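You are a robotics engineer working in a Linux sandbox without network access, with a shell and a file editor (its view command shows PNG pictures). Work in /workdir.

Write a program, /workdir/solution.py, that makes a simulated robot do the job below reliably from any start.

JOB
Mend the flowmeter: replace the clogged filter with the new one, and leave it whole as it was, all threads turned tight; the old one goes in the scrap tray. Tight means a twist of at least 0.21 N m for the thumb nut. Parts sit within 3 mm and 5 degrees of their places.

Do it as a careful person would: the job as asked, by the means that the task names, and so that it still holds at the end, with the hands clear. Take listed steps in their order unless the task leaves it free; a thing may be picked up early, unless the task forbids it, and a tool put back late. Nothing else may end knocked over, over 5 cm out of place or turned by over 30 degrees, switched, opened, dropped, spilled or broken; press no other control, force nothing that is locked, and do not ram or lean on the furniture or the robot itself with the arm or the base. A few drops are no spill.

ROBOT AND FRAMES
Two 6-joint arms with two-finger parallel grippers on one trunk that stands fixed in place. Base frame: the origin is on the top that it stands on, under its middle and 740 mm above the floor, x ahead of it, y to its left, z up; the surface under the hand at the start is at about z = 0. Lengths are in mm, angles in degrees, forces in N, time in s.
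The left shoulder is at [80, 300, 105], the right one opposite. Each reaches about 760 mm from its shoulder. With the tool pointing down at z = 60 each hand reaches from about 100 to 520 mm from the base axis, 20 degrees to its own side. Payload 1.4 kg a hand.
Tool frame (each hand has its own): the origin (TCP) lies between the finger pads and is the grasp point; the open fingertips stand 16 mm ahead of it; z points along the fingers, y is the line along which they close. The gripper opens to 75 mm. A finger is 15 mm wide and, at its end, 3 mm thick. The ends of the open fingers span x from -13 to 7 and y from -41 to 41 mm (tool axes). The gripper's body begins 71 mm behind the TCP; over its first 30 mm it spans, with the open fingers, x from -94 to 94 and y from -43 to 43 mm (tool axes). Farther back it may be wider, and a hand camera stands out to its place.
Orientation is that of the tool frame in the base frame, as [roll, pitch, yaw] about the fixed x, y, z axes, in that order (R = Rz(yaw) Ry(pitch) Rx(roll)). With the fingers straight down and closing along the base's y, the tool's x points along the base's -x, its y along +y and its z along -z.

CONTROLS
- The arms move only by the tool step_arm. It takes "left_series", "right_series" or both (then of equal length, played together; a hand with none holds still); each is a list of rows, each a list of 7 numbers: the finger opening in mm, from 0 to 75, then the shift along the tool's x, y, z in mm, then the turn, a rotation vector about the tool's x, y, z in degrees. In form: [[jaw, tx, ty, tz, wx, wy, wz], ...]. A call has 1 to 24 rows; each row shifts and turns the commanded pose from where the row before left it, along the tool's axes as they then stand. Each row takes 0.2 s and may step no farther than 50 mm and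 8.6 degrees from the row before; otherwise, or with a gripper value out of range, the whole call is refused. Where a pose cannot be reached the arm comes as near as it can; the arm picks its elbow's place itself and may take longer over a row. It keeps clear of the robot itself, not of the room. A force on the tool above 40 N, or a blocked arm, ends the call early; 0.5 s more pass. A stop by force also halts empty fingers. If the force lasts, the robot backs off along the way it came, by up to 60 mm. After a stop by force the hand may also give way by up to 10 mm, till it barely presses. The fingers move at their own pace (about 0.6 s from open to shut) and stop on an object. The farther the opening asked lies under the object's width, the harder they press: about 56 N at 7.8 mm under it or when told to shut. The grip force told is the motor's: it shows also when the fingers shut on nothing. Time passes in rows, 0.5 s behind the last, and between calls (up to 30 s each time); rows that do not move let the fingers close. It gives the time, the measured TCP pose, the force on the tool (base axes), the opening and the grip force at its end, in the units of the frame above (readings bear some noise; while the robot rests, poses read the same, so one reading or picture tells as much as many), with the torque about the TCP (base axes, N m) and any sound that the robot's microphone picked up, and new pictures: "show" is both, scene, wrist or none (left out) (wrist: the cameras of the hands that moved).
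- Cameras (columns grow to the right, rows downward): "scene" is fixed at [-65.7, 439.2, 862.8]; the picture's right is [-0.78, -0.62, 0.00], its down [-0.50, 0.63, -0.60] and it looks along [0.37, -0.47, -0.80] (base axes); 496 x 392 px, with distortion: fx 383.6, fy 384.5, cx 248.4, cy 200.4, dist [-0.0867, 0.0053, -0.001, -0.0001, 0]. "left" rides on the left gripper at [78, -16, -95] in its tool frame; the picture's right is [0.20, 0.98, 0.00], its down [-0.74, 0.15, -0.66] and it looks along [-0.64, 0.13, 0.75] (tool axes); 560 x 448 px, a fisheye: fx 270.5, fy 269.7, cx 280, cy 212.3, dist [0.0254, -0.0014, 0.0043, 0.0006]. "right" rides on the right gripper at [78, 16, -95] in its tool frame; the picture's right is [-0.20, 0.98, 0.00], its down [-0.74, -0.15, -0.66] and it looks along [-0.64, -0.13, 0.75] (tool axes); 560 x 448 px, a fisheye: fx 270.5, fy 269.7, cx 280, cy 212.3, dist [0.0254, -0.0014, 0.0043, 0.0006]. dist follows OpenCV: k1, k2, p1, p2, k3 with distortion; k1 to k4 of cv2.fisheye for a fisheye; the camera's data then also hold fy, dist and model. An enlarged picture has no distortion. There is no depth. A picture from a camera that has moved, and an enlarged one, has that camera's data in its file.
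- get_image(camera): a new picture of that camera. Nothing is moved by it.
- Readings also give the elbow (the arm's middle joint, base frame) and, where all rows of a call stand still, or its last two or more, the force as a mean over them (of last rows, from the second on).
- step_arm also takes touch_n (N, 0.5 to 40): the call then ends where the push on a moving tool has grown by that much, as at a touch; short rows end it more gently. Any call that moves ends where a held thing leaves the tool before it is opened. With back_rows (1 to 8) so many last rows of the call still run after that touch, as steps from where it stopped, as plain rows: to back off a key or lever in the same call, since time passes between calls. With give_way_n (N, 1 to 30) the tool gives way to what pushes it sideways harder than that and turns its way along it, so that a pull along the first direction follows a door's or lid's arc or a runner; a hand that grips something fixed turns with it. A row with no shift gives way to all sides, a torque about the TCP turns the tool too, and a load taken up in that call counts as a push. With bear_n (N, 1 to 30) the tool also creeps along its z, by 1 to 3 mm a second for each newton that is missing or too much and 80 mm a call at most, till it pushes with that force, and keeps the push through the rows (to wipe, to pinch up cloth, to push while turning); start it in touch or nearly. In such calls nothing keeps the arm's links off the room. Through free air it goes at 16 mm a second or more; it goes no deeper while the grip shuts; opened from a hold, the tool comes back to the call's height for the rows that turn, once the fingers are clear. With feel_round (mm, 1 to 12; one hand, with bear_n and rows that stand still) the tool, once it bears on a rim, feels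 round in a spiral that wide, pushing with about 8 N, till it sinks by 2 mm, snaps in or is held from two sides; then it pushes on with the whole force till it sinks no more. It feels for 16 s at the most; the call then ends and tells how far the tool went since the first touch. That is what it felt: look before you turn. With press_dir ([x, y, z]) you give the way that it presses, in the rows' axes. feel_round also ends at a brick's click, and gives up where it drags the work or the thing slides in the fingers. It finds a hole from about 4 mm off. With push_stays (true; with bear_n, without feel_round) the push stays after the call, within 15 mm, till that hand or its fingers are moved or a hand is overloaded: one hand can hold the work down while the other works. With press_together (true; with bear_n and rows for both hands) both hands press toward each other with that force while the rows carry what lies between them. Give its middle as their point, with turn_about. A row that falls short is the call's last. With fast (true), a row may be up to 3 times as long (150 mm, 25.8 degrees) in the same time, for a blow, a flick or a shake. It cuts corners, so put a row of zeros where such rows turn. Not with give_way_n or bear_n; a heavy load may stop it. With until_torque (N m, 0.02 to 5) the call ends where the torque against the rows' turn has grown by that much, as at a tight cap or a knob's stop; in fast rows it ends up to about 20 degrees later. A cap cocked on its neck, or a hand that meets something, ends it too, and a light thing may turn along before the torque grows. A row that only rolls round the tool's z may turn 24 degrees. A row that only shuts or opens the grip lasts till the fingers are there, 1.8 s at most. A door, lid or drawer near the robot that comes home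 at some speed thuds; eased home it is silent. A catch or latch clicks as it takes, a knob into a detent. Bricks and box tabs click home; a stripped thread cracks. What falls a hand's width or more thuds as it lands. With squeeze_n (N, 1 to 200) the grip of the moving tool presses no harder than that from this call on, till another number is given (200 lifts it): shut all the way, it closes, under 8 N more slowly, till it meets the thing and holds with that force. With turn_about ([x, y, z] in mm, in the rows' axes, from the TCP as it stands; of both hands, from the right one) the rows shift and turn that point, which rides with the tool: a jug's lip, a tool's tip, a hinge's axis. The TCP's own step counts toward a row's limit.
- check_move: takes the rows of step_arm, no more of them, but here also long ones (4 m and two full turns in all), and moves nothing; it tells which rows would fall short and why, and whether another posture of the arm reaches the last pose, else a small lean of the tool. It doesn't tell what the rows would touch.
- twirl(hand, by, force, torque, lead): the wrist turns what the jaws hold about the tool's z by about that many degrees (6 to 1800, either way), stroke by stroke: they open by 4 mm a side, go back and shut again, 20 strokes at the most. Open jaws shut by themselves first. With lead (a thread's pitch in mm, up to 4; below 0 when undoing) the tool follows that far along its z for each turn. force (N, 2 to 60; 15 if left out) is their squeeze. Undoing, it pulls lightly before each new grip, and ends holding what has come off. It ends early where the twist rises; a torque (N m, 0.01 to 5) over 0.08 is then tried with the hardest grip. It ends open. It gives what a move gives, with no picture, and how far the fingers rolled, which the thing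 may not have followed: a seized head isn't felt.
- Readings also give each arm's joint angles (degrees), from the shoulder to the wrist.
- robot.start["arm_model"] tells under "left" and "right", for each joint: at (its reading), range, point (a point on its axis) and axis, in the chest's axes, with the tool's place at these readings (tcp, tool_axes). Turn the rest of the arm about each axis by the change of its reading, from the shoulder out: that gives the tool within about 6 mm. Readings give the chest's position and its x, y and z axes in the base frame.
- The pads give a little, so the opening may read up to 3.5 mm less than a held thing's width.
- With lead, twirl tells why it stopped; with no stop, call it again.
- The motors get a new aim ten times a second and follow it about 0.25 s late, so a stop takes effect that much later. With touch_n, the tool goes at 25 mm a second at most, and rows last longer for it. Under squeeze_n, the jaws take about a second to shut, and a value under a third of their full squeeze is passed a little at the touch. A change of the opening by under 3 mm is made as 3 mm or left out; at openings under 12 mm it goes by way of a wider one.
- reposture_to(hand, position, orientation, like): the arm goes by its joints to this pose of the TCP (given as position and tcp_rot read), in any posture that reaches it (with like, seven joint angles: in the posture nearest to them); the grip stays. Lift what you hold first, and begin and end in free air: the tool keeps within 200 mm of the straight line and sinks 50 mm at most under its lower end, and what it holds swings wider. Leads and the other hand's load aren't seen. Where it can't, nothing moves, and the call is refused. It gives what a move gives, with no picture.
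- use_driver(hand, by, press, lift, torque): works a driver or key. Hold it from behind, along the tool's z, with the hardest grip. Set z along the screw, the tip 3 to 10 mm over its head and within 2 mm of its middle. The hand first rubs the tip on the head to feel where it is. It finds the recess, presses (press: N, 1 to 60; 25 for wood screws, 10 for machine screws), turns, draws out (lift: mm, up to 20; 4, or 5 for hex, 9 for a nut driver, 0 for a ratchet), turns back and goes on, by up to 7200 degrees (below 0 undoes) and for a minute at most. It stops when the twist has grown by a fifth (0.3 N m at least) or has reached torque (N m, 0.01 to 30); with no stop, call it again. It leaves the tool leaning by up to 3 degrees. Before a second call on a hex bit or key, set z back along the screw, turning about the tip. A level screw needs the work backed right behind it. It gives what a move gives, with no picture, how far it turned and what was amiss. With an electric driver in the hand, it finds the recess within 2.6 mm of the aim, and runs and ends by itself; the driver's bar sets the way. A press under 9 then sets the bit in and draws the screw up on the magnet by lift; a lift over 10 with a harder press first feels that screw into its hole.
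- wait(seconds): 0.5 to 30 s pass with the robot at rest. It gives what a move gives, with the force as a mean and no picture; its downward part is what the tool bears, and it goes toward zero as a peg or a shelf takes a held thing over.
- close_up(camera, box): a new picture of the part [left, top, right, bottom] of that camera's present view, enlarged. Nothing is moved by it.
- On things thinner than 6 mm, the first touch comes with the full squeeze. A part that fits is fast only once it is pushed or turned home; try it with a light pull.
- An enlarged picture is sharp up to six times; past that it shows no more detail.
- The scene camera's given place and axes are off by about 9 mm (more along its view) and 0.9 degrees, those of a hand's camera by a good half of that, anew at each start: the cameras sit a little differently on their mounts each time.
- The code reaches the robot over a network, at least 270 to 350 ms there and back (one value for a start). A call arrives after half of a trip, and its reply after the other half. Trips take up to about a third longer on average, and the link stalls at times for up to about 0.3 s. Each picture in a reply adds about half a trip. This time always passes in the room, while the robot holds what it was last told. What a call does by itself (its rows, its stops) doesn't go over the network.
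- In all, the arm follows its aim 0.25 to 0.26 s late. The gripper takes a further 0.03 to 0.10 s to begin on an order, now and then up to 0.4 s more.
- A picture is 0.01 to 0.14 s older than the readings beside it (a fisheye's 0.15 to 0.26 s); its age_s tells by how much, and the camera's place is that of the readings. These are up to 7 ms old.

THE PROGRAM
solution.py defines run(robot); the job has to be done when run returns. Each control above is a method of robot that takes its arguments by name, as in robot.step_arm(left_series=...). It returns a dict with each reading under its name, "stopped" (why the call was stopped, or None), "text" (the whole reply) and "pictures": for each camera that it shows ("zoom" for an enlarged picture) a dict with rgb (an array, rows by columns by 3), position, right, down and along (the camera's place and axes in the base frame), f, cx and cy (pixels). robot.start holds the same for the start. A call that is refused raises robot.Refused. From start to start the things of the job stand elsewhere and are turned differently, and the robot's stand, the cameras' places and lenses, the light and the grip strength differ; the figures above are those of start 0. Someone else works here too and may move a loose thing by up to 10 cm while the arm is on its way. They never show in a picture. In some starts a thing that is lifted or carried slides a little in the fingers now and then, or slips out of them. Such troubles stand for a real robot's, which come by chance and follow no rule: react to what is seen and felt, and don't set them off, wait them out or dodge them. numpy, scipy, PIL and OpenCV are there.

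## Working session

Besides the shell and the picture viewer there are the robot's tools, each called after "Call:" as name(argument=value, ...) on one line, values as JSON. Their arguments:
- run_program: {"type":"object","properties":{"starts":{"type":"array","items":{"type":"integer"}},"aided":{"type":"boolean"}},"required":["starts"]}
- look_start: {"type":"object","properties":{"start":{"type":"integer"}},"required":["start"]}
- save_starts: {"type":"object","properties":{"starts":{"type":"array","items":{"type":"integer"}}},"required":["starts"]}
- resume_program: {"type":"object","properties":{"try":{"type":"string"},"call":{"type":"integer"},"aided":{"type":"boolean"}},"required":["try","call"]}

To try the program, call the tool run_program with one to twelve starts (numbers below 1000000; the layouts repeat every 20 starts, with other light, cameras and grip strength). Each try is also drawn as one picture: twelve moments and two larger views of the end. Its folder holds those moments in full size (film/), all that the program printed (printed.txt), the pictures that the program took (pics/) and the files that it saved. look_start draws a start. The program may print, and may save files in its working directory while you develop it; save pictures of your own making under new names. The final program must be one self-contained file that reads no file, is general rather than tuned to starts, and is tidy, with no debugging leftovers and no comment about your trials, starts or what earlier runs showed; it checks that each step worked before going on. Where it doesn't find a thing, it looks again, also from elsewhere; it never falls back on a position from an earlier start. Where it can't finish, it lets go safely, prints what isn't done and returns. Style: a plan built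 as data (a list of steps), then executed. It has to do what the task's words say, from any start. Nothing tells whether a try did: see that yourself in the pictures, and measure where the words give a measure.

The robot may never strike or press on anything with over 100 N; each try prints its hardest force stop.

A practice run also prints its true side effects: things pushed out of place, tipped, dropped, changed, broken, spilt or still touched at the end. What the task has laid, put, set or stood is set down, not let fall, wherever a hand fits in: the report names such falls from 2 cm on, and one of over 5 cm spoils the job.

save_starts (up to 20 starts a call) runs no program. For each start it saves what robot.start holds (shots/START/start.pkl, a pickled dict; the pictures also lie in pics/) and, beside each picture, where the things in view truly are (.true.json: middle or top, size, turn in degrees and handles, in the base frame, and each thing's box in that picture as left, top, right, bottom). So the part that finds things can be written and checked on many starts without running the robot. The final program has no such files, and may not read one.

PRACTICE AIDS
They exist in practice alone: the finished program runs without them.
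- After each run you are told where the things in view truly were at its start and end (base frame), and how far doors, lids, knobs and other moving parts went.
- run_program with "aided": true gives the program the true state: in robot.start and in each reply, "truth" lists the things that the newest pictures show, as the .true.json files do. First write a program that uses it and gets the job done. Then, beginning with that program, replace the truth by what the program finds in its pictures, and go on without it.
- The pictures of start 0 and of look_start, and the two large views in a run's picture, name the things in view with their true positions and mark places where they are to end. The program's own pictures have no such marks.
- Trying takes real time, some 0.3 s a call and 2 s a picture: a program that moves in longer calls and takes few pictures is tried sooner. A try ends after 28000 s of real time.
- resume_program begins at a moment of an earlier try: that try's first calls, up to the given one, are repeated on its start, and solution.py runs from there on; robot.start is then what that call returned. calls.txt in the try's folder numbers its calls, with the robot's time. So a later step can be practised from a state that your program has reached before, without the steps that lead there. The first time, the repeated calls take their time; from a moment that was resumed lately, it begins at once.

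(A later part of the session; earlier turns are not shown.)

View /workdir/runs/002_start1/pics/000_scene.png

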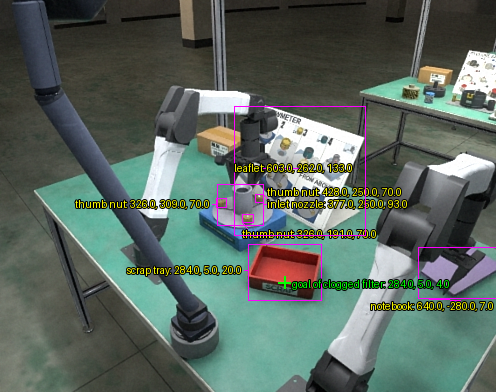

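```bash
cd /workdir; mkdir -p dev view; cat > dev/survey.py <<'E'
import json,pickle,numpy as np,cv2
ims=[]
for s in range(20):
    d=json.load(open(f'shots/{s}/pics/000_scene.true.json'))
    st=pickle.load(open(f'shots/{s}/start.pkl','rb'))
    print('==',s, st['pictures']['scene']['position'], st['left_position'], st['right_position'], st['chest position'])
    for x in d['things']:
        if x['name'] in('scrap',): continue
        print('   ',x['name'],x.get('centre'),x['size'],x['yaw'],x.get('foot_top_z'))
    im=st['pictures']['scene']['rgb'][:,:,::-1].copy()
    cv2.putText(im,str(s),(5,25),0,0.8,(0,255,255),2)
    ims.append(im)
for k in range(0,20,6):
    g=ims[k:k+6]
    while len(g)<6: g.append(np.zeros_like(ims[0]))
    cv2.imwrite(f'view/scenes{k}.png',np.vstack([np.hstack(g[:3]),np.hstack(g[3:])]))
E
python3 dev/survey.py
```

```text
== 0 [-65.7 439.2 862.8] [397.7, 295.8, 118.5] [399.1, -296.7, 118.8] [-0.1, 0.0, 105.1]
    new filter [159.0, 197.0, 14.0] [48.0, 48.0, 28.0] -121.0 [0.0, 28.0]
    flow straightener [310.0, 50.0, 91.0] [48.0, 48.0, 34.0] -90.0 [74.0, 108.0]
    inlet nozzle [327.0, 50.0, 93.0] [146.0, 130.0, 74.0] -90.0 [56.0, 130.0]
    thumb nut [378.0, 50.0, 70.0] [28.0, 28.0, 16.0] -90.0 [62.0, 78.0]
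    thumb nut [276.0, 109.0, 70.0] [28.0, 28.0, 16.0] -90.0 [62.0, 78.0]
    thumb nut [276.0, -9.0, 70.0] [28.0, 28.0, 16.0] -90.0 [62.0, 78.0]
    scrap tray [337.0, -289.0, 20.0] [158.0, 128.0, 40.0] -111.0 [0.0, 40.0]
    calculator [640.0, -290.0, 10.0] [100.0, 145.0, 20.0] -84.0 [0.0, 20.0]
    notebook [590.0, -480.0, 7.0] [155.0, 210.0, 13.0] -104.0 [0.0, 13.0]
    carton [630.0, 520.0, 40.0] [200.0, 140.0, 80.0] -85.0 [0.0, 80.0]
    leaflet [637.0, 52.0, 133.0] [420.0, 193.0, 265.0] -91.0 [0.0, 265.0]
== 1 [-272.4 -463.9  656.5] [397.0, 299.8, 110.0] [399.6, -296.9, 117.0] [0.1, 0.1, 105.0]
    new filter [253.0, 562.0, 14.0] [48.0, 48.0, 28.0] -53.0 [0.0, 28.0]
    flow straightener [360.0, 250.0, 91.0] [48.0, 48.0, 34.0] -90.0 [74.0, 108.0]
    inlet nozzle [377.0, 250.0, 93.0] [146.0, 130.0, 74.0] -90.0 [56.0, 130.0]
    thumb nut [428.0, 250.0, 70.0] [28.0, 28.0, 16.0] -90.0 [62.0, 78.0]
    thumb nut [326.0, 309.0, 70.0] [28.0, 28.0, 16.0] -90.0 [62.0, 78.0]
    thumb nut [326.0, 191.0, 70.0] [28.0, 28.0, 16.0] -90.0 [62.0, 78.0]
    leaflet [603.0, 262.0, 133.0] [420.0, 193.0, 265.0] -92.0 [0.0, 265.0]
    notebook [640.0, -280.0, 7.0] [155.0, 210.0, 13.0] -104.0 [0.0, 13.0]
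    scrap tray [284.0, 5.0, 20.0] [158.0, 128.0, 40.0] -59.0 [0.0, 40.0]
    calculator [690.0, -90.0, 10.0] [100.0, 145.0, 20.0] -84.0 [0.0, 20.0]
== 2 [-106.4 -417.4  882.1] [398.5, 296.0, 114.6] [396.0, -297.0, 121.5] [-0.1, -0.1, 105.1]
    new filter [211.0, 176.0, 14.0] [48.0, 48.0, 28.0] 159.0 [0.0, 28.0]
    flow straightener [360.0, 100.0, 91.0] [48.0, 48.0, 34.0] -90.0 [74.0, 108.0]
    inlet nozzle [377.0, 100.0, 93.0] [146.0, 130.0, 74.0] -90.0 [56.0, 130.0]
    thumb nut [428.0, 100.0, 70.0] [28.0, 28.0, 16.0] -90.0 [62.0, 78.0]
    thumb nut [326.0, 159.0, 70.0] [28.0, 28.0, 16.0] -90.0 [62.0, 78.0]
    thumb nut [326.0, 41.0, 70.0] [28.0, 28.0, 16.0] -90.0 [62.0, 78.0]
    scrap tray [321.0, -175.0, 20.0] [158.0, 128.0, 40.0] -78.0 [0.0, 40.0]
    leaflet [641.0, 191.0, 133.0] [420.0, 193.0, 265.0] -87.0 [0.0, 265.0]
    notebook [640.0, -430.0, 7.0] [155.0, 210.0, 13.0] -104.0 [0.0, 13.0]
    calculator [690.0, -240.0, 10.0] [100.0, 145.0, 20.0] -84.0 [0.0, 20.0]
    carton [680.0, 570.0, 40.0] [200.0, 140.0, 80.0] -85.0 [0.0, 80.0]
== 3 [-265.8 -383.1  683.1] [398.6, 296.2, 113.2] [398.2, -296.4, 120.1] [0.0, -0.1, 105.1]
    new filter [381.0, 320.0, 14.0] [48.0, 48.0, 28.0] 166.0 [0.0, 28.0]
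    flow straightener [360.0, 150.0, 91.0] [48.0, 48.0, 34.0] -90.0 [74.0, 108.0]
    inlet nozzle [377.0, 150.0, 93.0] [146.0, 130.0, 74.0] -90.0 [56.0, 130.0]
    thumb nut [428.0, 150.0, 70.0] [28.0, 28.0, 16.0] -90.0 [62.0, 78.0]
    thumb nut [326.0, 209.0, 70.0] [28.0, 28.0, 16.0] -90.0 [62.0, 78.0]
    thumb nut [326.0, 91.0, 70.0] [28.0, 28.0, 16.0] -90.0 [62.0, 78.0]
    leaflet [615.0, 150.0, 133.0] [420.0, 193.0, 265.0] -106.0 [0.0, 265.0]
    scrap tray [256.0, -110.0, 20.0] [158.0, 128.0, 40.0] -128.0 [0.0, 40.0]
    notebook [640.0, -380.0, 7.0] [155.0, 210.0, 13.0] -104.0 [0.0, 13.0]
    calculator [690.0, -190.0, 10.0] [100.0, 145.0, 20.0] -84.0 [0.0, 20.0]
    carton [680.0, 620.0, 40.0] [200.0, 140.0, 80.0] -85.0 [0.0, 80.0]
== 4 [ -57.6 -617.  1125.5] [399.1, 295.2, 112.4] [398.3, -296.6, 119.6] [-0.1, -0.0, 104.9]
    new filter [354.0, 286.0, 14.0] [48.0, 48.0, 28.0] 35.0 [0.0, 28.0]
    flow straightener [360.0, 100.0, 91.0] [48.0, 48.0, 34.0] -90.0 [74.0, 108.0]
    inlet nozzle [377.0, 100.0, 93.0] [146.0, 130.0, 74.0] -90.0 [56.0, 130.0]
    thumb nut [428.0, 100.0, 70.0] [28.0, 28.0, 16.0] -90.0 [62.0, 78.0]
    thumb nut [326.0, 159.0, 70.0] [28.0, 28.0, 16.0] -90.0 [62.0, 78.0]
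    thumb nut [326.0, 41.0, 70.0] [28.0, 28.0, 16.0] -90.0 [62.0, 78.0]
    scrap tray [342.0, -217.0, 20.0] [158.0, 128.0, 40.0] -62.0 [0.0, 40.0]
    notebook [640.0, -430.0, 7.0] [155.0, 210.0, 13.0] -104.0 [0.0, 13.0]
    leaflet [628.0, 79.0, 133.0] [420.0, 193.0, 265.0] -91.0 [0.0, 265.0]
    calculator [690.0, -240.0, 10.0] [100.0, 145.0, 20.0] -84.0 [0.0, 20.0]
    carton [680.0, 570.0, 40.0] [200.0, 140.0, 80.0] -85.0 [0.0, 80.0]
== 5 [-169.7 -561.3  684.5] [397.3, 296.4, 112.5] [399.0, -296.5, 118.8] [-0.0, -0.0, 104.9]
    new filter [320.0, 380.0, 14.0] [48.0, 48.0, 28.0] -163.0 [0.0, 28.0]
    flow straightener [260.0, 150.0, 91.0] [48.0, 48.0, 34.0] -90.0 [74.0, 108.0]
    inlet nozzle [277.0, 150.0, 93.0] [146.0, 130.0, 74.0] -90.0 [56.0, 130.0]
    thumb nut [328.0, 150.0, 70.0] [28.0, 28.0, 16.0] -90.0 [62.0, 78.0]
    thumb nut [226.0, 209.0, 70.0] [28.0, 28.0, 16.0] -90.0 [62.0, 78.0]
    thumb nut [226.0, 91.0, 70.0] [28.0, 28.0, 16.0] -90.0 [62.0, 78.0]
    notebook [540.0, -380.0, 7.0] [155.0, 210.0, 13.0] -104.0 [0.0, 13.0]
    leaflet [536.0, 126.0, 133.0] [420.0, 193.0, 265.0] -92.0 [0.0, 265.0]
    calculator [590.0, -190.0, 10.0] [100.0, 145.0, 20.0] -84.0 [0.0, 20.0]
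    scrap tray [168.0, -100.0, 20.0] [158.0, 128.0, 40.0] -113.0 [0.0, 40.0]
    carton [580.0, 620.0, 40.0] [200.0, 140.0, 80.0] -85.0 [0.0, 80.0]
== 6 [ 131.9 -561.   740.3] [399.0, 296.3, 116.2] [397.6, -295.9, 126.5] [0.1, -0.2, 105.1]
    new filter [257.0, 270.0, 14.0] [48.0, 48.0, 28.0] -72.0 [0.0, 28.0]
    flow straightener [360.0, 100.0, 91.0] [48.0, 48.0, 34.0] -90.0 [74.0, 108.0]
    inlet nozzle [377.0, 100.0, 93.0] [146.0, 130.0, 74.0] -90.0 [56.0, 130.0]
    thumb nut [428.0, 100.0, 70.0] [28.0, 28.0, 16.0] -90.0 [62.0, 78.0]
    thumb nut [326.0, 159.0, 70.0] [28.0, 28.0, 16.0] -90.0 [62.0, 78.0]
    scrap tray [301.0, -199.0, 20.0] [158.0, 128.0, 40.0] -113.0 [0.0, 40.0]
    notebook [640.0, -430.0, 7.0] [155.0, 210.0, 13.0] -104.0 [0.0, 13.0]
    leaflet [648.0, 98.0, 133.0] [420.0, 193.0, 265.0] -79.0 [0.0, 265.0]
    calculator [690.0, -240.0, 10.0] [100.0, 145.0, 20.0] -84.0 [0.0, 20.0]
    carton [680.0, 570.0, 40.0] [200.0, 140.0, 80.0] -85.0 [0.0, 80.0]
== 7 [-34.9 352.4 881.9] [397.5, 295.9, 109.5] [399.9, -296.6, 116.5] [-0.0, 0.0, 104.9]
    new filter [173.0, 243.0, 14.0] [48.0, 48.0, 28.0] -163.0 [0.0, 28.0]
    flow straightener [360.0, 0.0, 91.0] [48.0, 48.0, 34.0] -90.0 [74.0, 108.0]
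    inlet nozzle [377.0, 0.0, 93.0] [146.0, 130.0, 74.0] -90.0 [56.0, 130.0]
    thumb nut [428.0, 0.0, 70.0] [28.0, 28.0, 16.0] -90.0 [62.0, 78.0]
    thumb nut [326.0, 59.0, 70.0] [28.0, 28.0, 16.0] -90.0 [62.0, 78.0]
    thumb nut [326.0, -59.0, 70.0] [28.0, 28.0, 16.0] -90.0 [62.0, 78.0]
    scrap tray [322.0, -293.0, 20.0] [158.0, 128.0, 40.0] -85.0 [0.0, 40.0]
    leaflet [630.0, 101.0, 133.0] [420.0, 193.0, 265.0] -72.0 [0.0, 265.0]
    calculator [690.0, -340.0, 10.0] [100.0, 145.0, 20.0] -84.0 [0.0, 20.0]
    carton [680.0, 470.0, 40.0] [200.0, 140.0, 80.0] -85.0 [0.0, 80.0]
    notebook [640.0, -530.0, 7.0] [155.0, 210.0, 13.0] -104.0 [0.0, 13.0]
== 8 [-111.6 -385.4  772.6] [398.2, 296.9, 111.9] [398.7, -296.6, 118.7] [-0.0, 0.1, 105.1]
    new filter [402.0, 216.0, 14.0] [48.0, 48.0, 28.0] 87.0 [0.0, 28.0]
    flow straightener [360.0, 50.0, 91.0] [48.0, 48.0, 34.0] -90.0 [74.0, 108.0]
    inlet nozzle [377.0, 50.0, 93.0] [146.0, 130.0, 74.0] -90.0 [56.0, 130.0]
    thumb nut [428.0, 50.0, 70.0] [28.0, 28.0, 16.0] -90.0 [62.0, 78.0]
    thumb nut [326.0, 109.0, 70.0] [28.0, 28.0, 16.0] -90.0 [62.0, 78.0]
    thumb nut [326.0, -9.0, 70.0] [28.0, 28.0, 16.0] -90.0 [62.0, 78.0]
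    scrap tray [350.0, -247.0, 20.0] [158.0, 128.0, 40.0] -86.0 [0.0, 40.0]
    calculator [690.0, -290.0, 10.0] [100.0, 145.0, 20.0] -84.0 [0.0, 20.0]
    notebook [640.0, -480.0, 7.0] [155.0, 210.0, 13.0] -104.0 [0.0, 13.0]
    carton [680.0, 520.0, 40.0] [200.0, 140.0, 80.0] -85.0 [0.0, 80.0]
    leaflet [667.0, 30.0, 133.0] [420.0, 193.0, 265.0] -93.0 [0.0, 265.0]
== 9 [-105.6 -459.1  781.8] [393.6, 298.0, 106.8] [399.6, -296.6, 124.1] [0.0, -0.0, 105.0]
    new filter [215.0, 125.0, 14.0] [48.0, 48.0, 28.0] 53.0 [0.0, 28.0]
    flow straightener [360.0, 0.0, 91.0] [48.0, 48.0, 34.0] -90.0 [74.0, 108.0]
    inlet nozzle [377.0, 0.0, 93.0] [146.0, 130.0, 74.0] -90.0 [56.0, 130.0]
    thumb nut [428.0, 0.0, 70.0] [28.0, 28.0, 16.0] -90.0 [62.0, 78.0]
    thumb nut [326.0, 59.0, 70.0] [28.0, 28.0, 16.0] -90.0 [62.0, 78.0]
    thumb nut [326.0, -59.0, 70.0] [28.0, 28.0, 16.0] -90.0 [62.0, 78.0]
    scrap tray [347.0, -224.0, 20.0] [158.0, 128.0, 40.0] -97.0 [0.0, 40.0]
    calculator [690.0, -340.0, 10.0] [100.0, 145.0, 20.0] -84.0 [0.0, 20.0]
    carton [680.0, 470.0, 40.0] [200.0, 140.0, 80.0] -85.0 [0.0, 80.0]
    leaflet [642.0, -33.0, 133.0] [420.0, 193.0, 265.0] -93.0 [0.0, 265.0]
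    notebook [640.0, -530.0, 7.0] [155.0, 210.0, 13.0] -104.0 [0.0, 13.0]
== 10 [-292.2 -455.3  626.2] [398.6, 296.3, 109.9] [398.3, -295.9, 117.0] [0.1, 0.0, 104.9]
    new filter [264.0, 364.0, 14.0] [48.0, 48.0, 28.0] 163.0 [0.0, 28.0]
    inlet nozzle [277.0, 150.0, 93.0] [146.0, 130.0, 74.0] -90.0 [56.0, 130.0]
    thumb nut [328.0, 150.0, 70.0] [28.0, 28.0, 16.0] -90.0 [62.0, 78.0]
    thumb nut [226.0, 209.0, 70.0] [28.0, 28.0, 16.0] -90.0 [62.0, 78.0]
    thumb nut [226.0, 91.0, 70.0] [28.0, 28.0, 16.0] -90.0 [62.0, 78.0]
    notebook [540.0, -380.0, 7.0] [155.0, 210.0, 13.0] -104.0 [0.0, 13.0]
    scrap tray [265.0, -160.0, 20.0] [158.0, 128.0, 40.0] -92.0 [0.0, 40.0]
    leaflet [561.0, 113.0, 133.0] [420.0, 193.0, 265.0] -96.0 [0.0, 265.0]
    calculator [590.0, -190.0, 10.0] [100.0, 145.0, 20.0] -84.0 [0.0, 20.0]
    carton [580.0, 620.0, 40.0] [200.0, 140.0, 80.0] -85.0 [0.0, 80.0]
== 11 [-60.6 907.2 643.2] [398.4, 296.3, 128.4] [397.5, -296.4, 122.2] [0.0, -0.1, 105.0]
    new filter [194.0, 522.0, 14.0] [48.0, 48.0, 28.0] 78.0 [0.0, 28.0]
    flow straightener [259.0, 250.0, 91.0] [48.0, 48.0, 34.0] -89.0 [74.0, 108.0]
    inlet nozzle [276.0, 250.0, 93.0] [146.0, 130.0, 74.0] -90.0 [56.0, 130.0]
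    thumb nut [328.0, 250.0, 70.0] [28.0, 28.0, 16.0] -90.0 [62.0, 78.0]
    thumb nut [226.0, 309.0, 70.0] [28.0, 28.0, 16.0] -90.0 [62.0, 78.0]
    thumb nut [226.0, 191.0, 70.0] [28.0, 28.0, 16.0] -90.0 [62.0, 78.0]
    leaflet [505.0, 349.0, 133.0] [420.0, 193.0, 265.0] -98.0 [0.0, 265.0]
    notebook [540.0, -280.0, 7.0] [155.0, 210.0, 13.0] -104.0 [0.0, 13.0]
    calculator [590.0, -90.0, 10.0] [100.0, 145.0, 20.0] -84.0 [0.0, 20.0]
    scrap tray [171.0, -30.0, 20.0] [158.0, 128.0, 40.0] -126.0 [0.0, 40.0]
== 12 [  2.5 669.1 841.4] [400.8, 297.3, 105.9] [398.3, -296.3, 116.5] [0.1, -0.1, 104.9]
    new filter [203.0, 227.0, 14.0] [48.0, 48.0, 28.0] 29.0 [0.0, 28.0]
    flow straightener [360.0, 250.0, 91.0] [48.0, 48.0, 34.0] -90.0 [74.0, 108.0]
    inlet nozzle [377.0, 250.0, 93.0] [146.0, 130.0, 74.0] -90.0 [56.0, 130.0]
    thumb nut [428.0, 250.0, 70.0] [28.0, 28.0, 16.0] -90.0 [62.0, 78.0]
    thumb nut [326.0, 309.0, 70.0] [28.0, 28.0, 16.0] -90.0 [62.0, 78.0]
    thumb nut [326.0, 191.0, 70.0] [28.0, 28.0, 16.0] -90.0 [62.0, 78.0]
    leaflet [625.0, 300.0, 133.0] [420.0, 193.0, 265.0] -84.0 [0.0, 265.0]
    notebook [640.0, -280.0, 7.0] [155.0, 210.0, 13.0] -104.0 [0.0, 13.0]
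    scrap tray [223.0, 60.0, 20.0] [158.0, 128.0, 40.0] -91.0 [0.0, 40.0]
    calculator [690.0, -90.0, 10.0] [100.0, 145.0, 20.0] -84.0 [0.0, 20.0]
== 13 [   6.5 -514.1  844.2] [395.1, 296.3, 119.1] [396.3, -296.2, 121.7] [0.1, -0.3, 105.0]
    new filter [229.0, 167.0, 14.0] [48.0, 48.0, 28.0] 123.0 [0.0, 28.0]
    flow straightener [360.0, 0.0, 91.0] [48.0, 48.0, 34.0] -90.0 [74.0, 108.0]
    inlet nozzle [377.0, 0.0, 93.0] [146.0, 130.0, 74.0] -90.0 [56.0, 130.0]
    thumb nut [428.0, 0.0, 70.0] [28.0, 28.0, 16.0] -90.0 [62.0, 78.0]
    thumb nut [326.0, 59.0, 70.0] [28.0, 28.0, 16.0] -90.0 [62.0, 78.0]
    thumb nut [326.0, -59.0, 70.0] [28.0, 28.0, 16.0] -90.0 [62.0, 78.0]
    scrap tray [398.0, -270.0, 20.0] [158.0, 128.0, 40.0] -94.0 [0.0, 40.0]
    calculator [690.0, -340.0, 10.0] [100.0, 145.0, 20.0] -84.0 [0.0, 20.0]
    carton [680.0, 470.0, 40.0] [200.0, 140.0, 80.0] -85.0 [0.0, 80.0]
    leaflet [667.0, 78.0, 133.0] [420.0, 193.0, 265.0] -88.0 [0.0, 265.0]
    notebook [640.0, -530.0, 7.0] [155.0, 210.0, 13.0] -104.0 [0.0, 13.0]
== 14 [-428.  -543.5  994.7] [307.1, 297.2, 131.9] [397.3, -296.4, 125.9] [0.2, 0.1, 105.1]
    new filter [269.0, 446.0, 14.0] [48.0, 48.0, 28.0] -163.0 [0.0, 28.0]
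    flow straightener [310.0, 250.0, 91.0] [48.0, 48.0, 34.0] -90.0 [74.0, 108.0]
    inlet nozzle [327.0, 249.0, 93.0] [146.0, 130.0, 74.0] -91.0 [56.0, 130.0]
    thumb nut [378.0, 250.0, 70.0] [28.0, 28.0, 16.0] -90.0 [62.0, 78.0]
    thumb nut [276.0, 309.0, 70.0] [28.0, 28.0, 16.0] -90.0 [62.0, 78.0]
    thumb nut [276.0, 191.0, 70.0] [28.0, 28.0, 16.0] -90.0 [62.0, 78.0]
    notebook [590.0, -280.0, 7.0] [155.0, 210.0, 13.0] -104.0 [0.0, 13.0]
    leaflet [544.0, 270.0, 133.0] [420.0, 193.0, 265.0] -91.0 [0.0, 265.0]
    scrap tray [330.0, -69.0, 20.0] [158.0, 128.0, 40.0] -59.0 [0.0, 40.0]
    calculator [640.0, -90.0, 10.0] [100.0, 145.0, 20.0] -84.0 [0.0, 20.0]
== 15 [  56.4  -90.7 1120.3] [398.0, 296.4, 111.9] [398.5, -296.0, 118.6] [-0.1, 0.0, 105.1]
    new filter [143.0, 200.0, 14.0] [48.0, 48.0, 28.0] 146.0 [0.0, 28.0]
    flow straightener [310.0, 200.0, 91.0] [48.0, 48.0, 34.0] -90.0 [74.0, 108.0]
    inlet nozzle [327.0, 200.0, 93.0] [146.0, 130.0, 74.0] -90.0 [56.0, 130.0]
    thumb nut [378.0, 200.0, 70.0] [28.0, 28.0, 16.0] -90.0 [62.0, 78.0]
    thumb nut [276.0, 259.0, 70.0] [28.0, 28.0, 16.0] -90.0 [62.0, 78.0]
    thumb nut [276.0, 141.0, 70.0] [28.0, 28.0, 16.0] -90.0 [62.0, 78.0]
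    leaflet [626.0, 315.0, 133.0] [420.0, 193.0, 265.0] -88.0 [0.0, 265.0]
    notebook [590.0, -330.0, 7.0] [155.0, 210.0, 13.0] -104.0 [0.0, 13.0]
    calculator [640.0, -140.0, 10.0] [100.0, 145.0, 20.0] -84.0 [0.0, 20.0]
    scrap tray [192.0, -45.0, 20.0] [158.0, 128.0, 40.0] -63.0 [0.0, 40.0]
    carton [630.0, 670.0, 40.0] [200.0, 140.0, 80.0] -85.0 [0.0, 80.0]
== 16 [ -39.7 -598.6 1124.2] [391.8, 296.4, 114.9] [398.3, -296.4, 119.3] [-0.0, -0.0, 104.8]
    new filter [299.0, 312.0, 14.0] [48.0, 48.0, 28.0] -57.0 [0.0, 28.0]
    flow straightener [360.0, 100.0, 91.0] [48.0, 48.0, 34.0] -90.0 [74.0, 108.0]
    inlet nozzle [377.0, 100.0, 93.0] [146.0, 130.0, 74.0] -90.0 [56.0, 130.0]
    thumb nut [428.0, 100.0, 70.0] [28.0, 28.0, 16.0] -90.0 [62.0, 78.0]
    thumb nut [326.0, 159.0, 70.0] [28.0, 28.0, 16.0] -90.0 [62.0, 78.0]
    thumb nut [326.0, 41.0, 70.0] [28.0, 28.0, 16.0] -90.0 [62.0, 78.0]
    scrap tray [360.0, -210.0, 20.0] [158.0, 128.0, 40.0] -88.0 [0.0, 40.0]
    notebook [640.0, -430.0, 7.0] [155.0, 210.0, 13.0] -104.0 [0.0, 13.0]
    leaflet [637.0, 97.0, 133.0] [420.0, 193.0, 265.0] -82.0 [0.0, 265.0]
    calculator [690.0, -240.0, 10.0] [100.0, 145.0, 20.0] -84.0 [0.0, 20.0]
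    carton [680.0, 570.0, 40.0] [200.0, 140.0, 80.0] -85.0 [0.0, 80.0]
== 17 [  80.   -87.7 1050.8] [399.1, 296.4, 103.8] [400.8, -296.1, 116.6] [-0.0, -0.3, 105.0]
    new filter [161.0, 124.0, 14.0] [48.0, 48.0, 28.0] -47.0 [0.0, 28.0]
    flow straightener [360.0, 100.0, 91.0] [48.0, 48.0, 34.0] -90.0 [74.0, 108.0]
    inlet nozzle [377.0, 100.0, 93.0] [146.0, 130.0, 74.0] -90.0 [56.0, 130.0]
    thumb nut [428.0, 100.0, 70.0] [28.0, 28.0, 16.0] -90.0 [62.0, 78.0]
    thumb nut [326.0, 159.0, 70.0] [28.0, 28.0, 16.0] -90.0 [62.0, 78.0]
    thumb nut [326.0, 41.0, 70.0] [28.0, 28.0, 16.0] -90.0 [62.0, 78.0]
    scrap tray [347.0, -261.0, 20.0] [158.0, 128.0, 40.0] -106.0 [0.0, 40.0]
    notebook [640.0, -430.0, 7.0] [155.0, 210.0, 13.0] -104.0 [0.0, 13.0]
    leaflet [592.0, 62.0, 133.0] [420.0, 193.0, 265.0] -82.0 [0.0, 265.0]
    calculator [690.0, -240.0, 10.0] [100.0, 145.0, 20.0] -84.0 [0.0, 20.0]
    carton [680.0, 570.0, 40.0] [200.0, 140.0, 80.0] -85.0 [0.0, 80.0]
== 18 [-159.2 -686.5 1028. ] [397.6, 296.1, 111.6] [398.3, -296.3, 118.8] [0.1, 0.0, 105.0]
    new filter [235.0, 279.0, 14.0] [48.0, 48.0, 28.0] -5.0 [0.0, 28.0]
    flow straightener [310.0, 100.0, 91.0] [48.0, 48.0, 34.0] -90.0 [74.0, 108.0]
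    inlet nozzle [327.0, 100.0, 93.0] [146.0, 130.0, 74.0] -90.0 [56.0, 130.0]
    thumb nut [378.0, 100.0, 70.0] [28.0, 28.0, 16.0] -90.0 [62.0, 78.0]
    thumb nut [276.0, 159.0, 70.0] [28.0, 28.0, 16.0] -90.0 [62.0, 78.0]
    thumb nut [276.0, 41.0, 70.0] [28.0, 28.0, 16.0] -90.0 [62.0, 78.0]
    scrap tray [305.0, -205.0, 20.0] [158.0, 128.0, 40.0] -95.0 [0.0, 40.0]
    leaflet [560.0, 126.0, 133.0] [420.0, 193.0, 265.0] -76.0 [0.0, 265.0]
    notebook [590.0, -430.0, 7.0] [155.0, 210.0, 13.0] -104.0 [0.0, 13.0]
    calculator [640.0, -240.0, 10.0] [100.0, 145.0, 20.0] -84.0 [0.0, 20.0]
    carton [630.0, 570.0, 40.0] [200.0, 140.0, 80.0] -85.0 [0.0, 80.0]
== 19 [ -87.1 -445.1  772.1] [397.8, 298.7, 111.6] [398.5, -296.0, 120.0] [0.1, -0.0, 105.0]
    new filter [286.0, 503.0, 14.0] [48.0, 48.0, 28.0] -43.0 [0.0, 28.0]
    flow straightener [360.0, 250.0, 91.0] [48.0, 48.0, 34.0] -90.0 [74.0, 108.0]
    inlet nozzle [377.0, 250.0, 93.0] [146.0, 130.0, 74.0] -90.0 [56.0, 130.0]
    thumb nut [428.0, 250.0, 70.0] [28.0, 28.0, 16.0] -90.0 [62.0, 78.0]
    thumb nut [326.0, 309.0, 70.0] [28.0, 28.0, 16.0] -90.0 [62.0, 78.0]
    thumb nut [326.0, 191.0, 70.0] [28.0, 28.0, 16.0] -90.0 [62.0, 78.0]
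    leaflet [609.0, 302.0, 133.0] [420.0, 193.0, 265.0] -81.0 [0.0, 265.0]
    notebook [640.0, -280.0, 7.0] [155.0, 210.0, 13.0] -104.0 [0.0, 13.0]
    scrap tray [313.0, 31.0, 20.0] [158.0, 128.0, 40.0] -106.0 [0.0, 40.0]
    calculator [690.0, -90.0, 10.0] [100.0, 145.0, 20.0] -84.0 [0.0, 20.0]
```

View /workdir/view/scenes0.png

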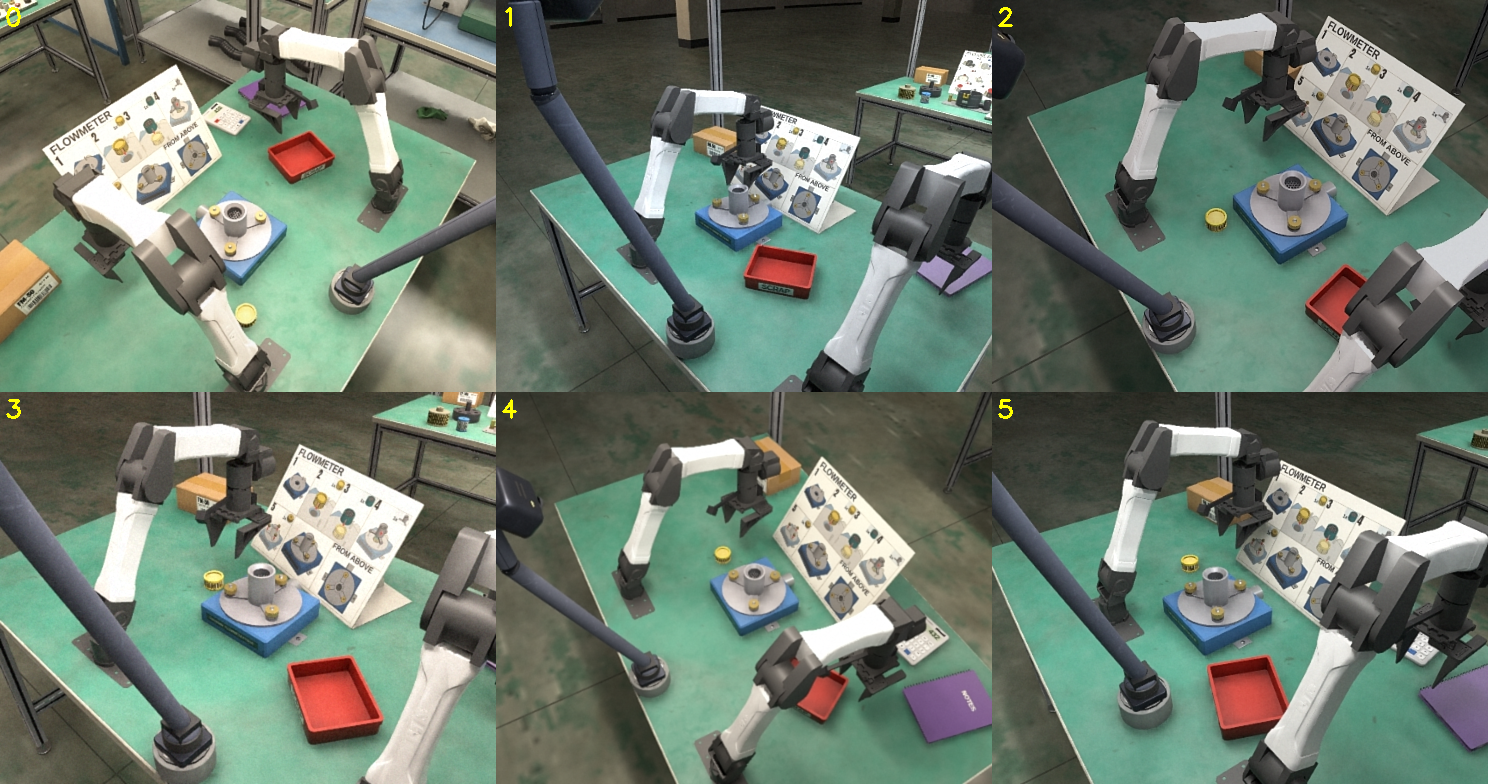

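View /workdir/view/scenes6.png

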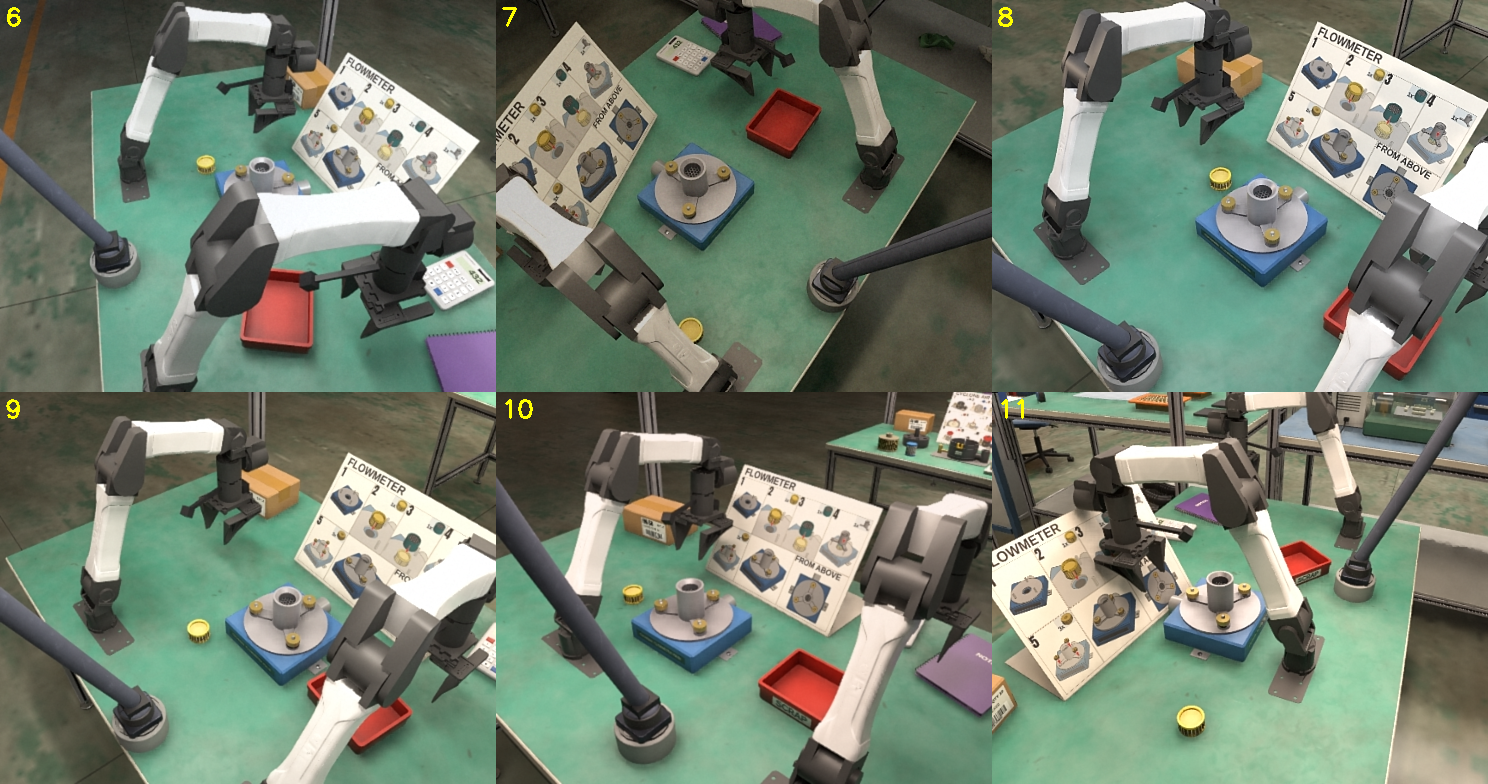

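View /workdir/view/scenes12.png

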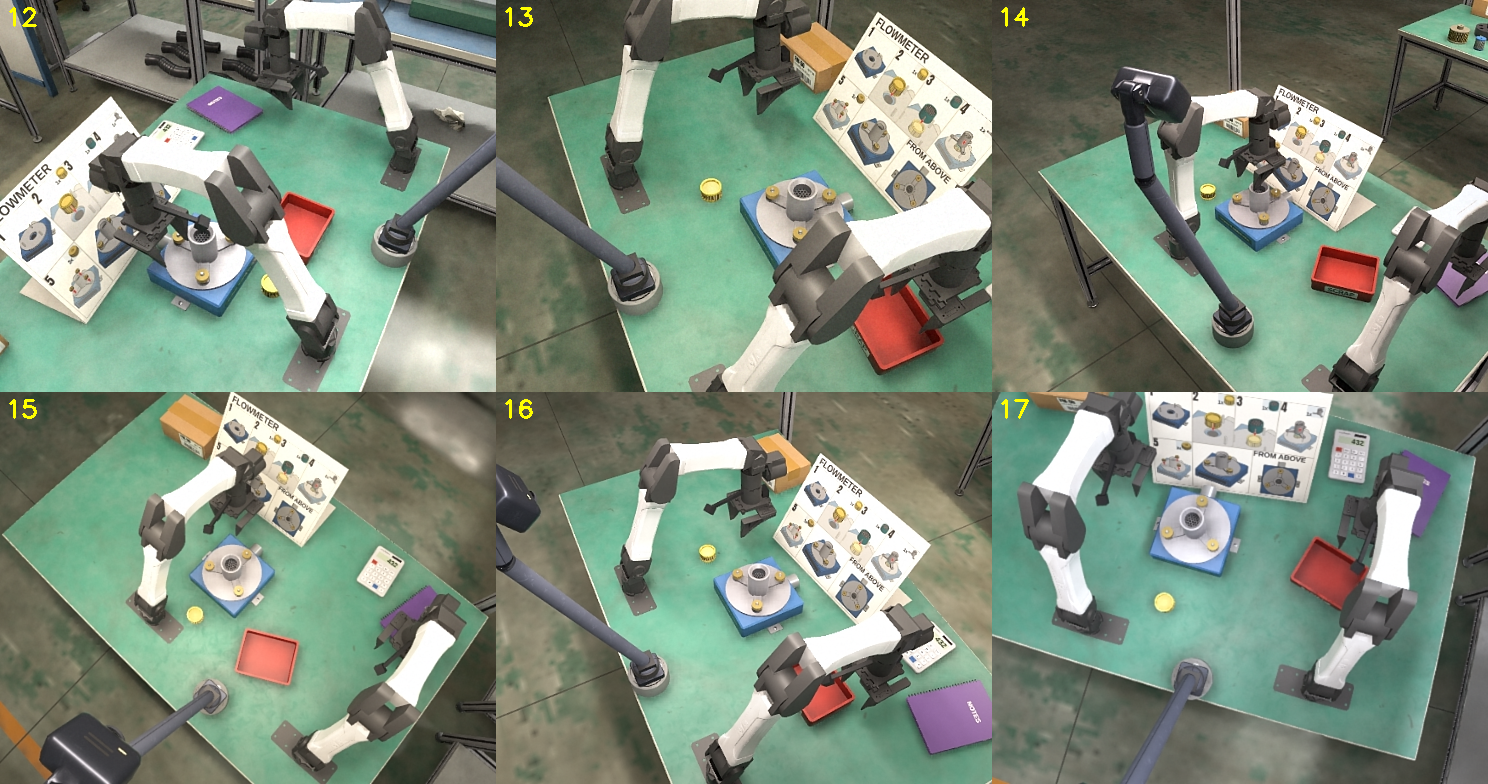

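```bash
cd /workdir; cat > solution.py <<'E'
import numpy as np, cv2
def run(robot):
    print([m for m in dir(robot) if not m.startswith('_')])
    for box in ([275,20,385,130],[330,50,440,160],[390,70,496,180],[270,90,380,200],[340,130,450,240],[195,160,345,290],[240,165,320,245],[205,155,255,205]):
        r=robot.close_up(camera='scene',box=box)
        print(r['text'], {k:(v if k!='rgb' else v.shape) for k,v in r['pictures']['zoom'].items()})
    r=robot.get_image(camera='left')
    print(r['text'])
E
```

```text
(no output)
```

Call:
run_program(starts=[8], aided=true)

```text
start 8: the program ran to its end; ended at 4 s after 9 calls; force stops 0; side effects: none; picture: runs/003_start8/film.png
truly, at the start (base frame, mm): new filter middle [402.0, 216.0, 14.0], turned 87.0 degrees; flow straightener middle [360.0, 50.0, 91.0], turned -90.0 degrees; inlet nozzle middle [377.0, 50.0, 93.0], turned -90.0 degrees; thumb nut middle [428.0, 50.0, 70.0], turned -90.0 degrees; thumb nut middle [326.0, 109.0, 70.0], turned -90.0 degrees; thumb nut middle [326.0, -9.0, 70.0], turned -90.0 degrees; scrap top [350.0, -247.0, 4.0], turned -86.0 degrees; scrap tray middle [350.0, -247.0, 20.0], turned -86.0 degrees; calculator middle [690.0, -290.0, 10.0], turned -84.0 degrees; notebook middle [640.0, -480.0, 7.0], turned -104.0 degrees; carton middle [680.0, 520.0, 40.0], turned -85.0 degrees; leaflet middle [667.0, 30.0, 133.0], turned -93.0 degrees
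truly, at the end (base frame, mm): new filter middle [402.0, 216.0, 14.0], turned 87.0 degrees; flow straightener middle [360.0, 50.0, 91.0], turned -90.0 degrees; inlet nozzle middle [377.0, 50.0, 93.0], turned -90.0 degrees; thumb nut middle [428.0, 50.0, 70.0], turned -90.0 degrees; thumb nut middle [326.0, 109.0, 70.0], turned -90.0 degrees; thumb nut middle [326.0, -9.0, 70.0], turned -90.0 degrees; scrap top [350.0, -247.0, 4.0], turned -86.0 degrees; scrap tray middle [350.0, -247.0, 20.0], turned -86.0 degrees; calculator middle [690.0, -290.0, 10.0], turned -84.0 degrees; notebook middle [640.0, -480.0, 7.0], turned -104.0 degrees; carton middle [680.0, 520.0, 40.0], turned -85.0 degrees; leaflet middle [667.0, 30.0, 133.0], turned -93.0 degrees
['Refused', 'start']
3.44 times; it has an f, cx and cy of its own {'position': array([-111.6, -385.4,  772.6]), 'right': array([ 0.7135, -0.7006,  0.    ]), 'down': array([-0.5058, -0.5151, -0.692 ]), 'along': array([ 0.4848,  0.4937, -0.7219]), 'f': 1665.7, 'cx': -36.9, 'cy': 629.4, 'age_s': 0.039, 'rgb': (388, 496, 3)}
3.44 times; it has an f, cx and cy of its own {'position': array([-111.6, -385.4,  772.6]), 'right': array([ 0.7135, -0.7006,  0.    ]), 'down': array([-0.5058, -0.5151, -0.692 ]), 'along': array([ 0.4848,  0.4937, -0.7219]), 'f': 1665.7, 'cx': -229.1, 'cy': 526.5, 'age_s': 0.033, 'rgb': (388, 496, 3)}
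3.42 times; it has an f, cx and cy of its own {'position': array([-111.6, -385.4,  772.6]), 'right': array([ 0.7135, -0.7006,  0.    ]), 'down': array([-0.5058, -0.5151, -0.692 ]), 'along': array([ 0.4848,  0.4937, -0.7219]), 'f': 1658.2, 'cx': -414.7, 'cy': 457.8, 'age_s': 0.04, 'rgb': (388, 496, 3)}
3.50 times; it has an f, cx and cy of its own {'position': array([-111.6, -385.4,  772.6]), 'right': array([ 0.7135, -0.7006,  0.    ]), 'down': array([-0.5058, -0.5151, -0.692 ]), 'along': array([ 0.4848,  0.4937, -0.7219]), 'f': 1695.1, 'cx': -22.3, 'cy': 389.0, 'age_s': 0.024, 'rgb': (388, 496, 3)}
3.47 times; it has an f, cx and cy of its own {'position': array([-111.6, -385.4,  772.6]), 'right': array([ 0.7135, -0.7006,  0.    ]), 'down': array([-0.5058, -0.5151, -0.692 ]), 'along': array([ 0.4848,  0.4937, -0.7219]), 'f': 1684.8, 'cx': -268.1, 'cy': 247.8, 'age_s': 0.031, 'rgb': (388, 496, 3)}
2.97 times; it has an f, cx and cy of its own {'position': array([-111.6, -385.4,  772.6]), 'right': array([ 0.7135, -0.7006,  0.    ]), 'down': array([-0.5058, -0.5151, -0.692 ]), 'along': array([ 0.4848,  0.4937, -0.7219]), 'f': 1441.3, 'cx': 183.0, 'cy': 120.2, 'age_s': 0.048, 'rgb': (388, 496, 3)}
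4.85 times; it has an f, cx and cy of its own {'position': array([-111.6, -385.4,  772.6]), 'right': array([ 0.7135, -0.7006,  0.    ]), 'down': array([-0.5058, -0.5151, -0.692 ]), 'along': array([ 0.4848,  0.4937, -0.7219]), 'f': 2349.4, 'cx': 94.5, 'cy': 171.5, 'age_s': 0.042, 'rgb': (388, 496, 3)}
7.77 times; it has an f, cx and cy of its own {'position': array([-111.6, -385.4,  772.6]), 'right': array([ 0.7135, -0.7006,  0.    ]), 'down': array([-0.5058, -0.5151, -0.692 ]), 'along': array([ 0.4848,  0.4937, -0.7219]), 'f': 3767.1, 'cx': 391.1, 'cy': 352.0, 'age_s': 0.036, 'rgb': (388, 496, 3)}
taken
```

```bash
cd /workdir; ls runs/003_start8 runs/003_start8/pics; cat > dev/mont.py <<'E'
import sys,cv2,numpy as np,os
out=sys.argv[1]; n=int(sys.argv[2]); fs=sys.argv[3:]
ims=[cv2.imread(f) for f in fs]
H=max(i.shape[0] for i in ims); W=max(i.shape[1] for i in ims)
t=[]
for f,i in zip(fs,ims):
    c=np.zeros((H,W,3),np.uint8); c[:i.shape[0],:i.shape[1]]=i
    cv2.putText(c,os.path.basename(f)[:-4],(4,16),0,0.5,(0,255,255),1); t.append(c)
while len(t)%n: t.append(np.zeros((H,W,3),np.uint8))
cv2.imwrite(out,np.vstack([np.hstack(t[k:k+n]) for k in range(0,len(t),n)]))
E
python3 dev/mont.py view/a.png 3 runs/003_start8/pics/*zoom*.png
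```

```text
runs/003_start8:
calls.txt
film
film.png
pics
printed.txt
solution.py

runs/003_start8/pics:
000_left.json
000_left.png
000_right.json
000_right.png
000_scene.json
000_scene.png
001_zoom.json
001_zoom.png
002_zoom.json
002_zoom.png
003_zoom.json
003_zoom.png
004_zoom.json
004_zoom.png
005_zoom.json
005_zoom.png
006_zoom.json
006_zoom.png
007_zoom.json
007_zoom.png
008_zoom.json
008_zoom.png
009_left.json
009_left.png
```

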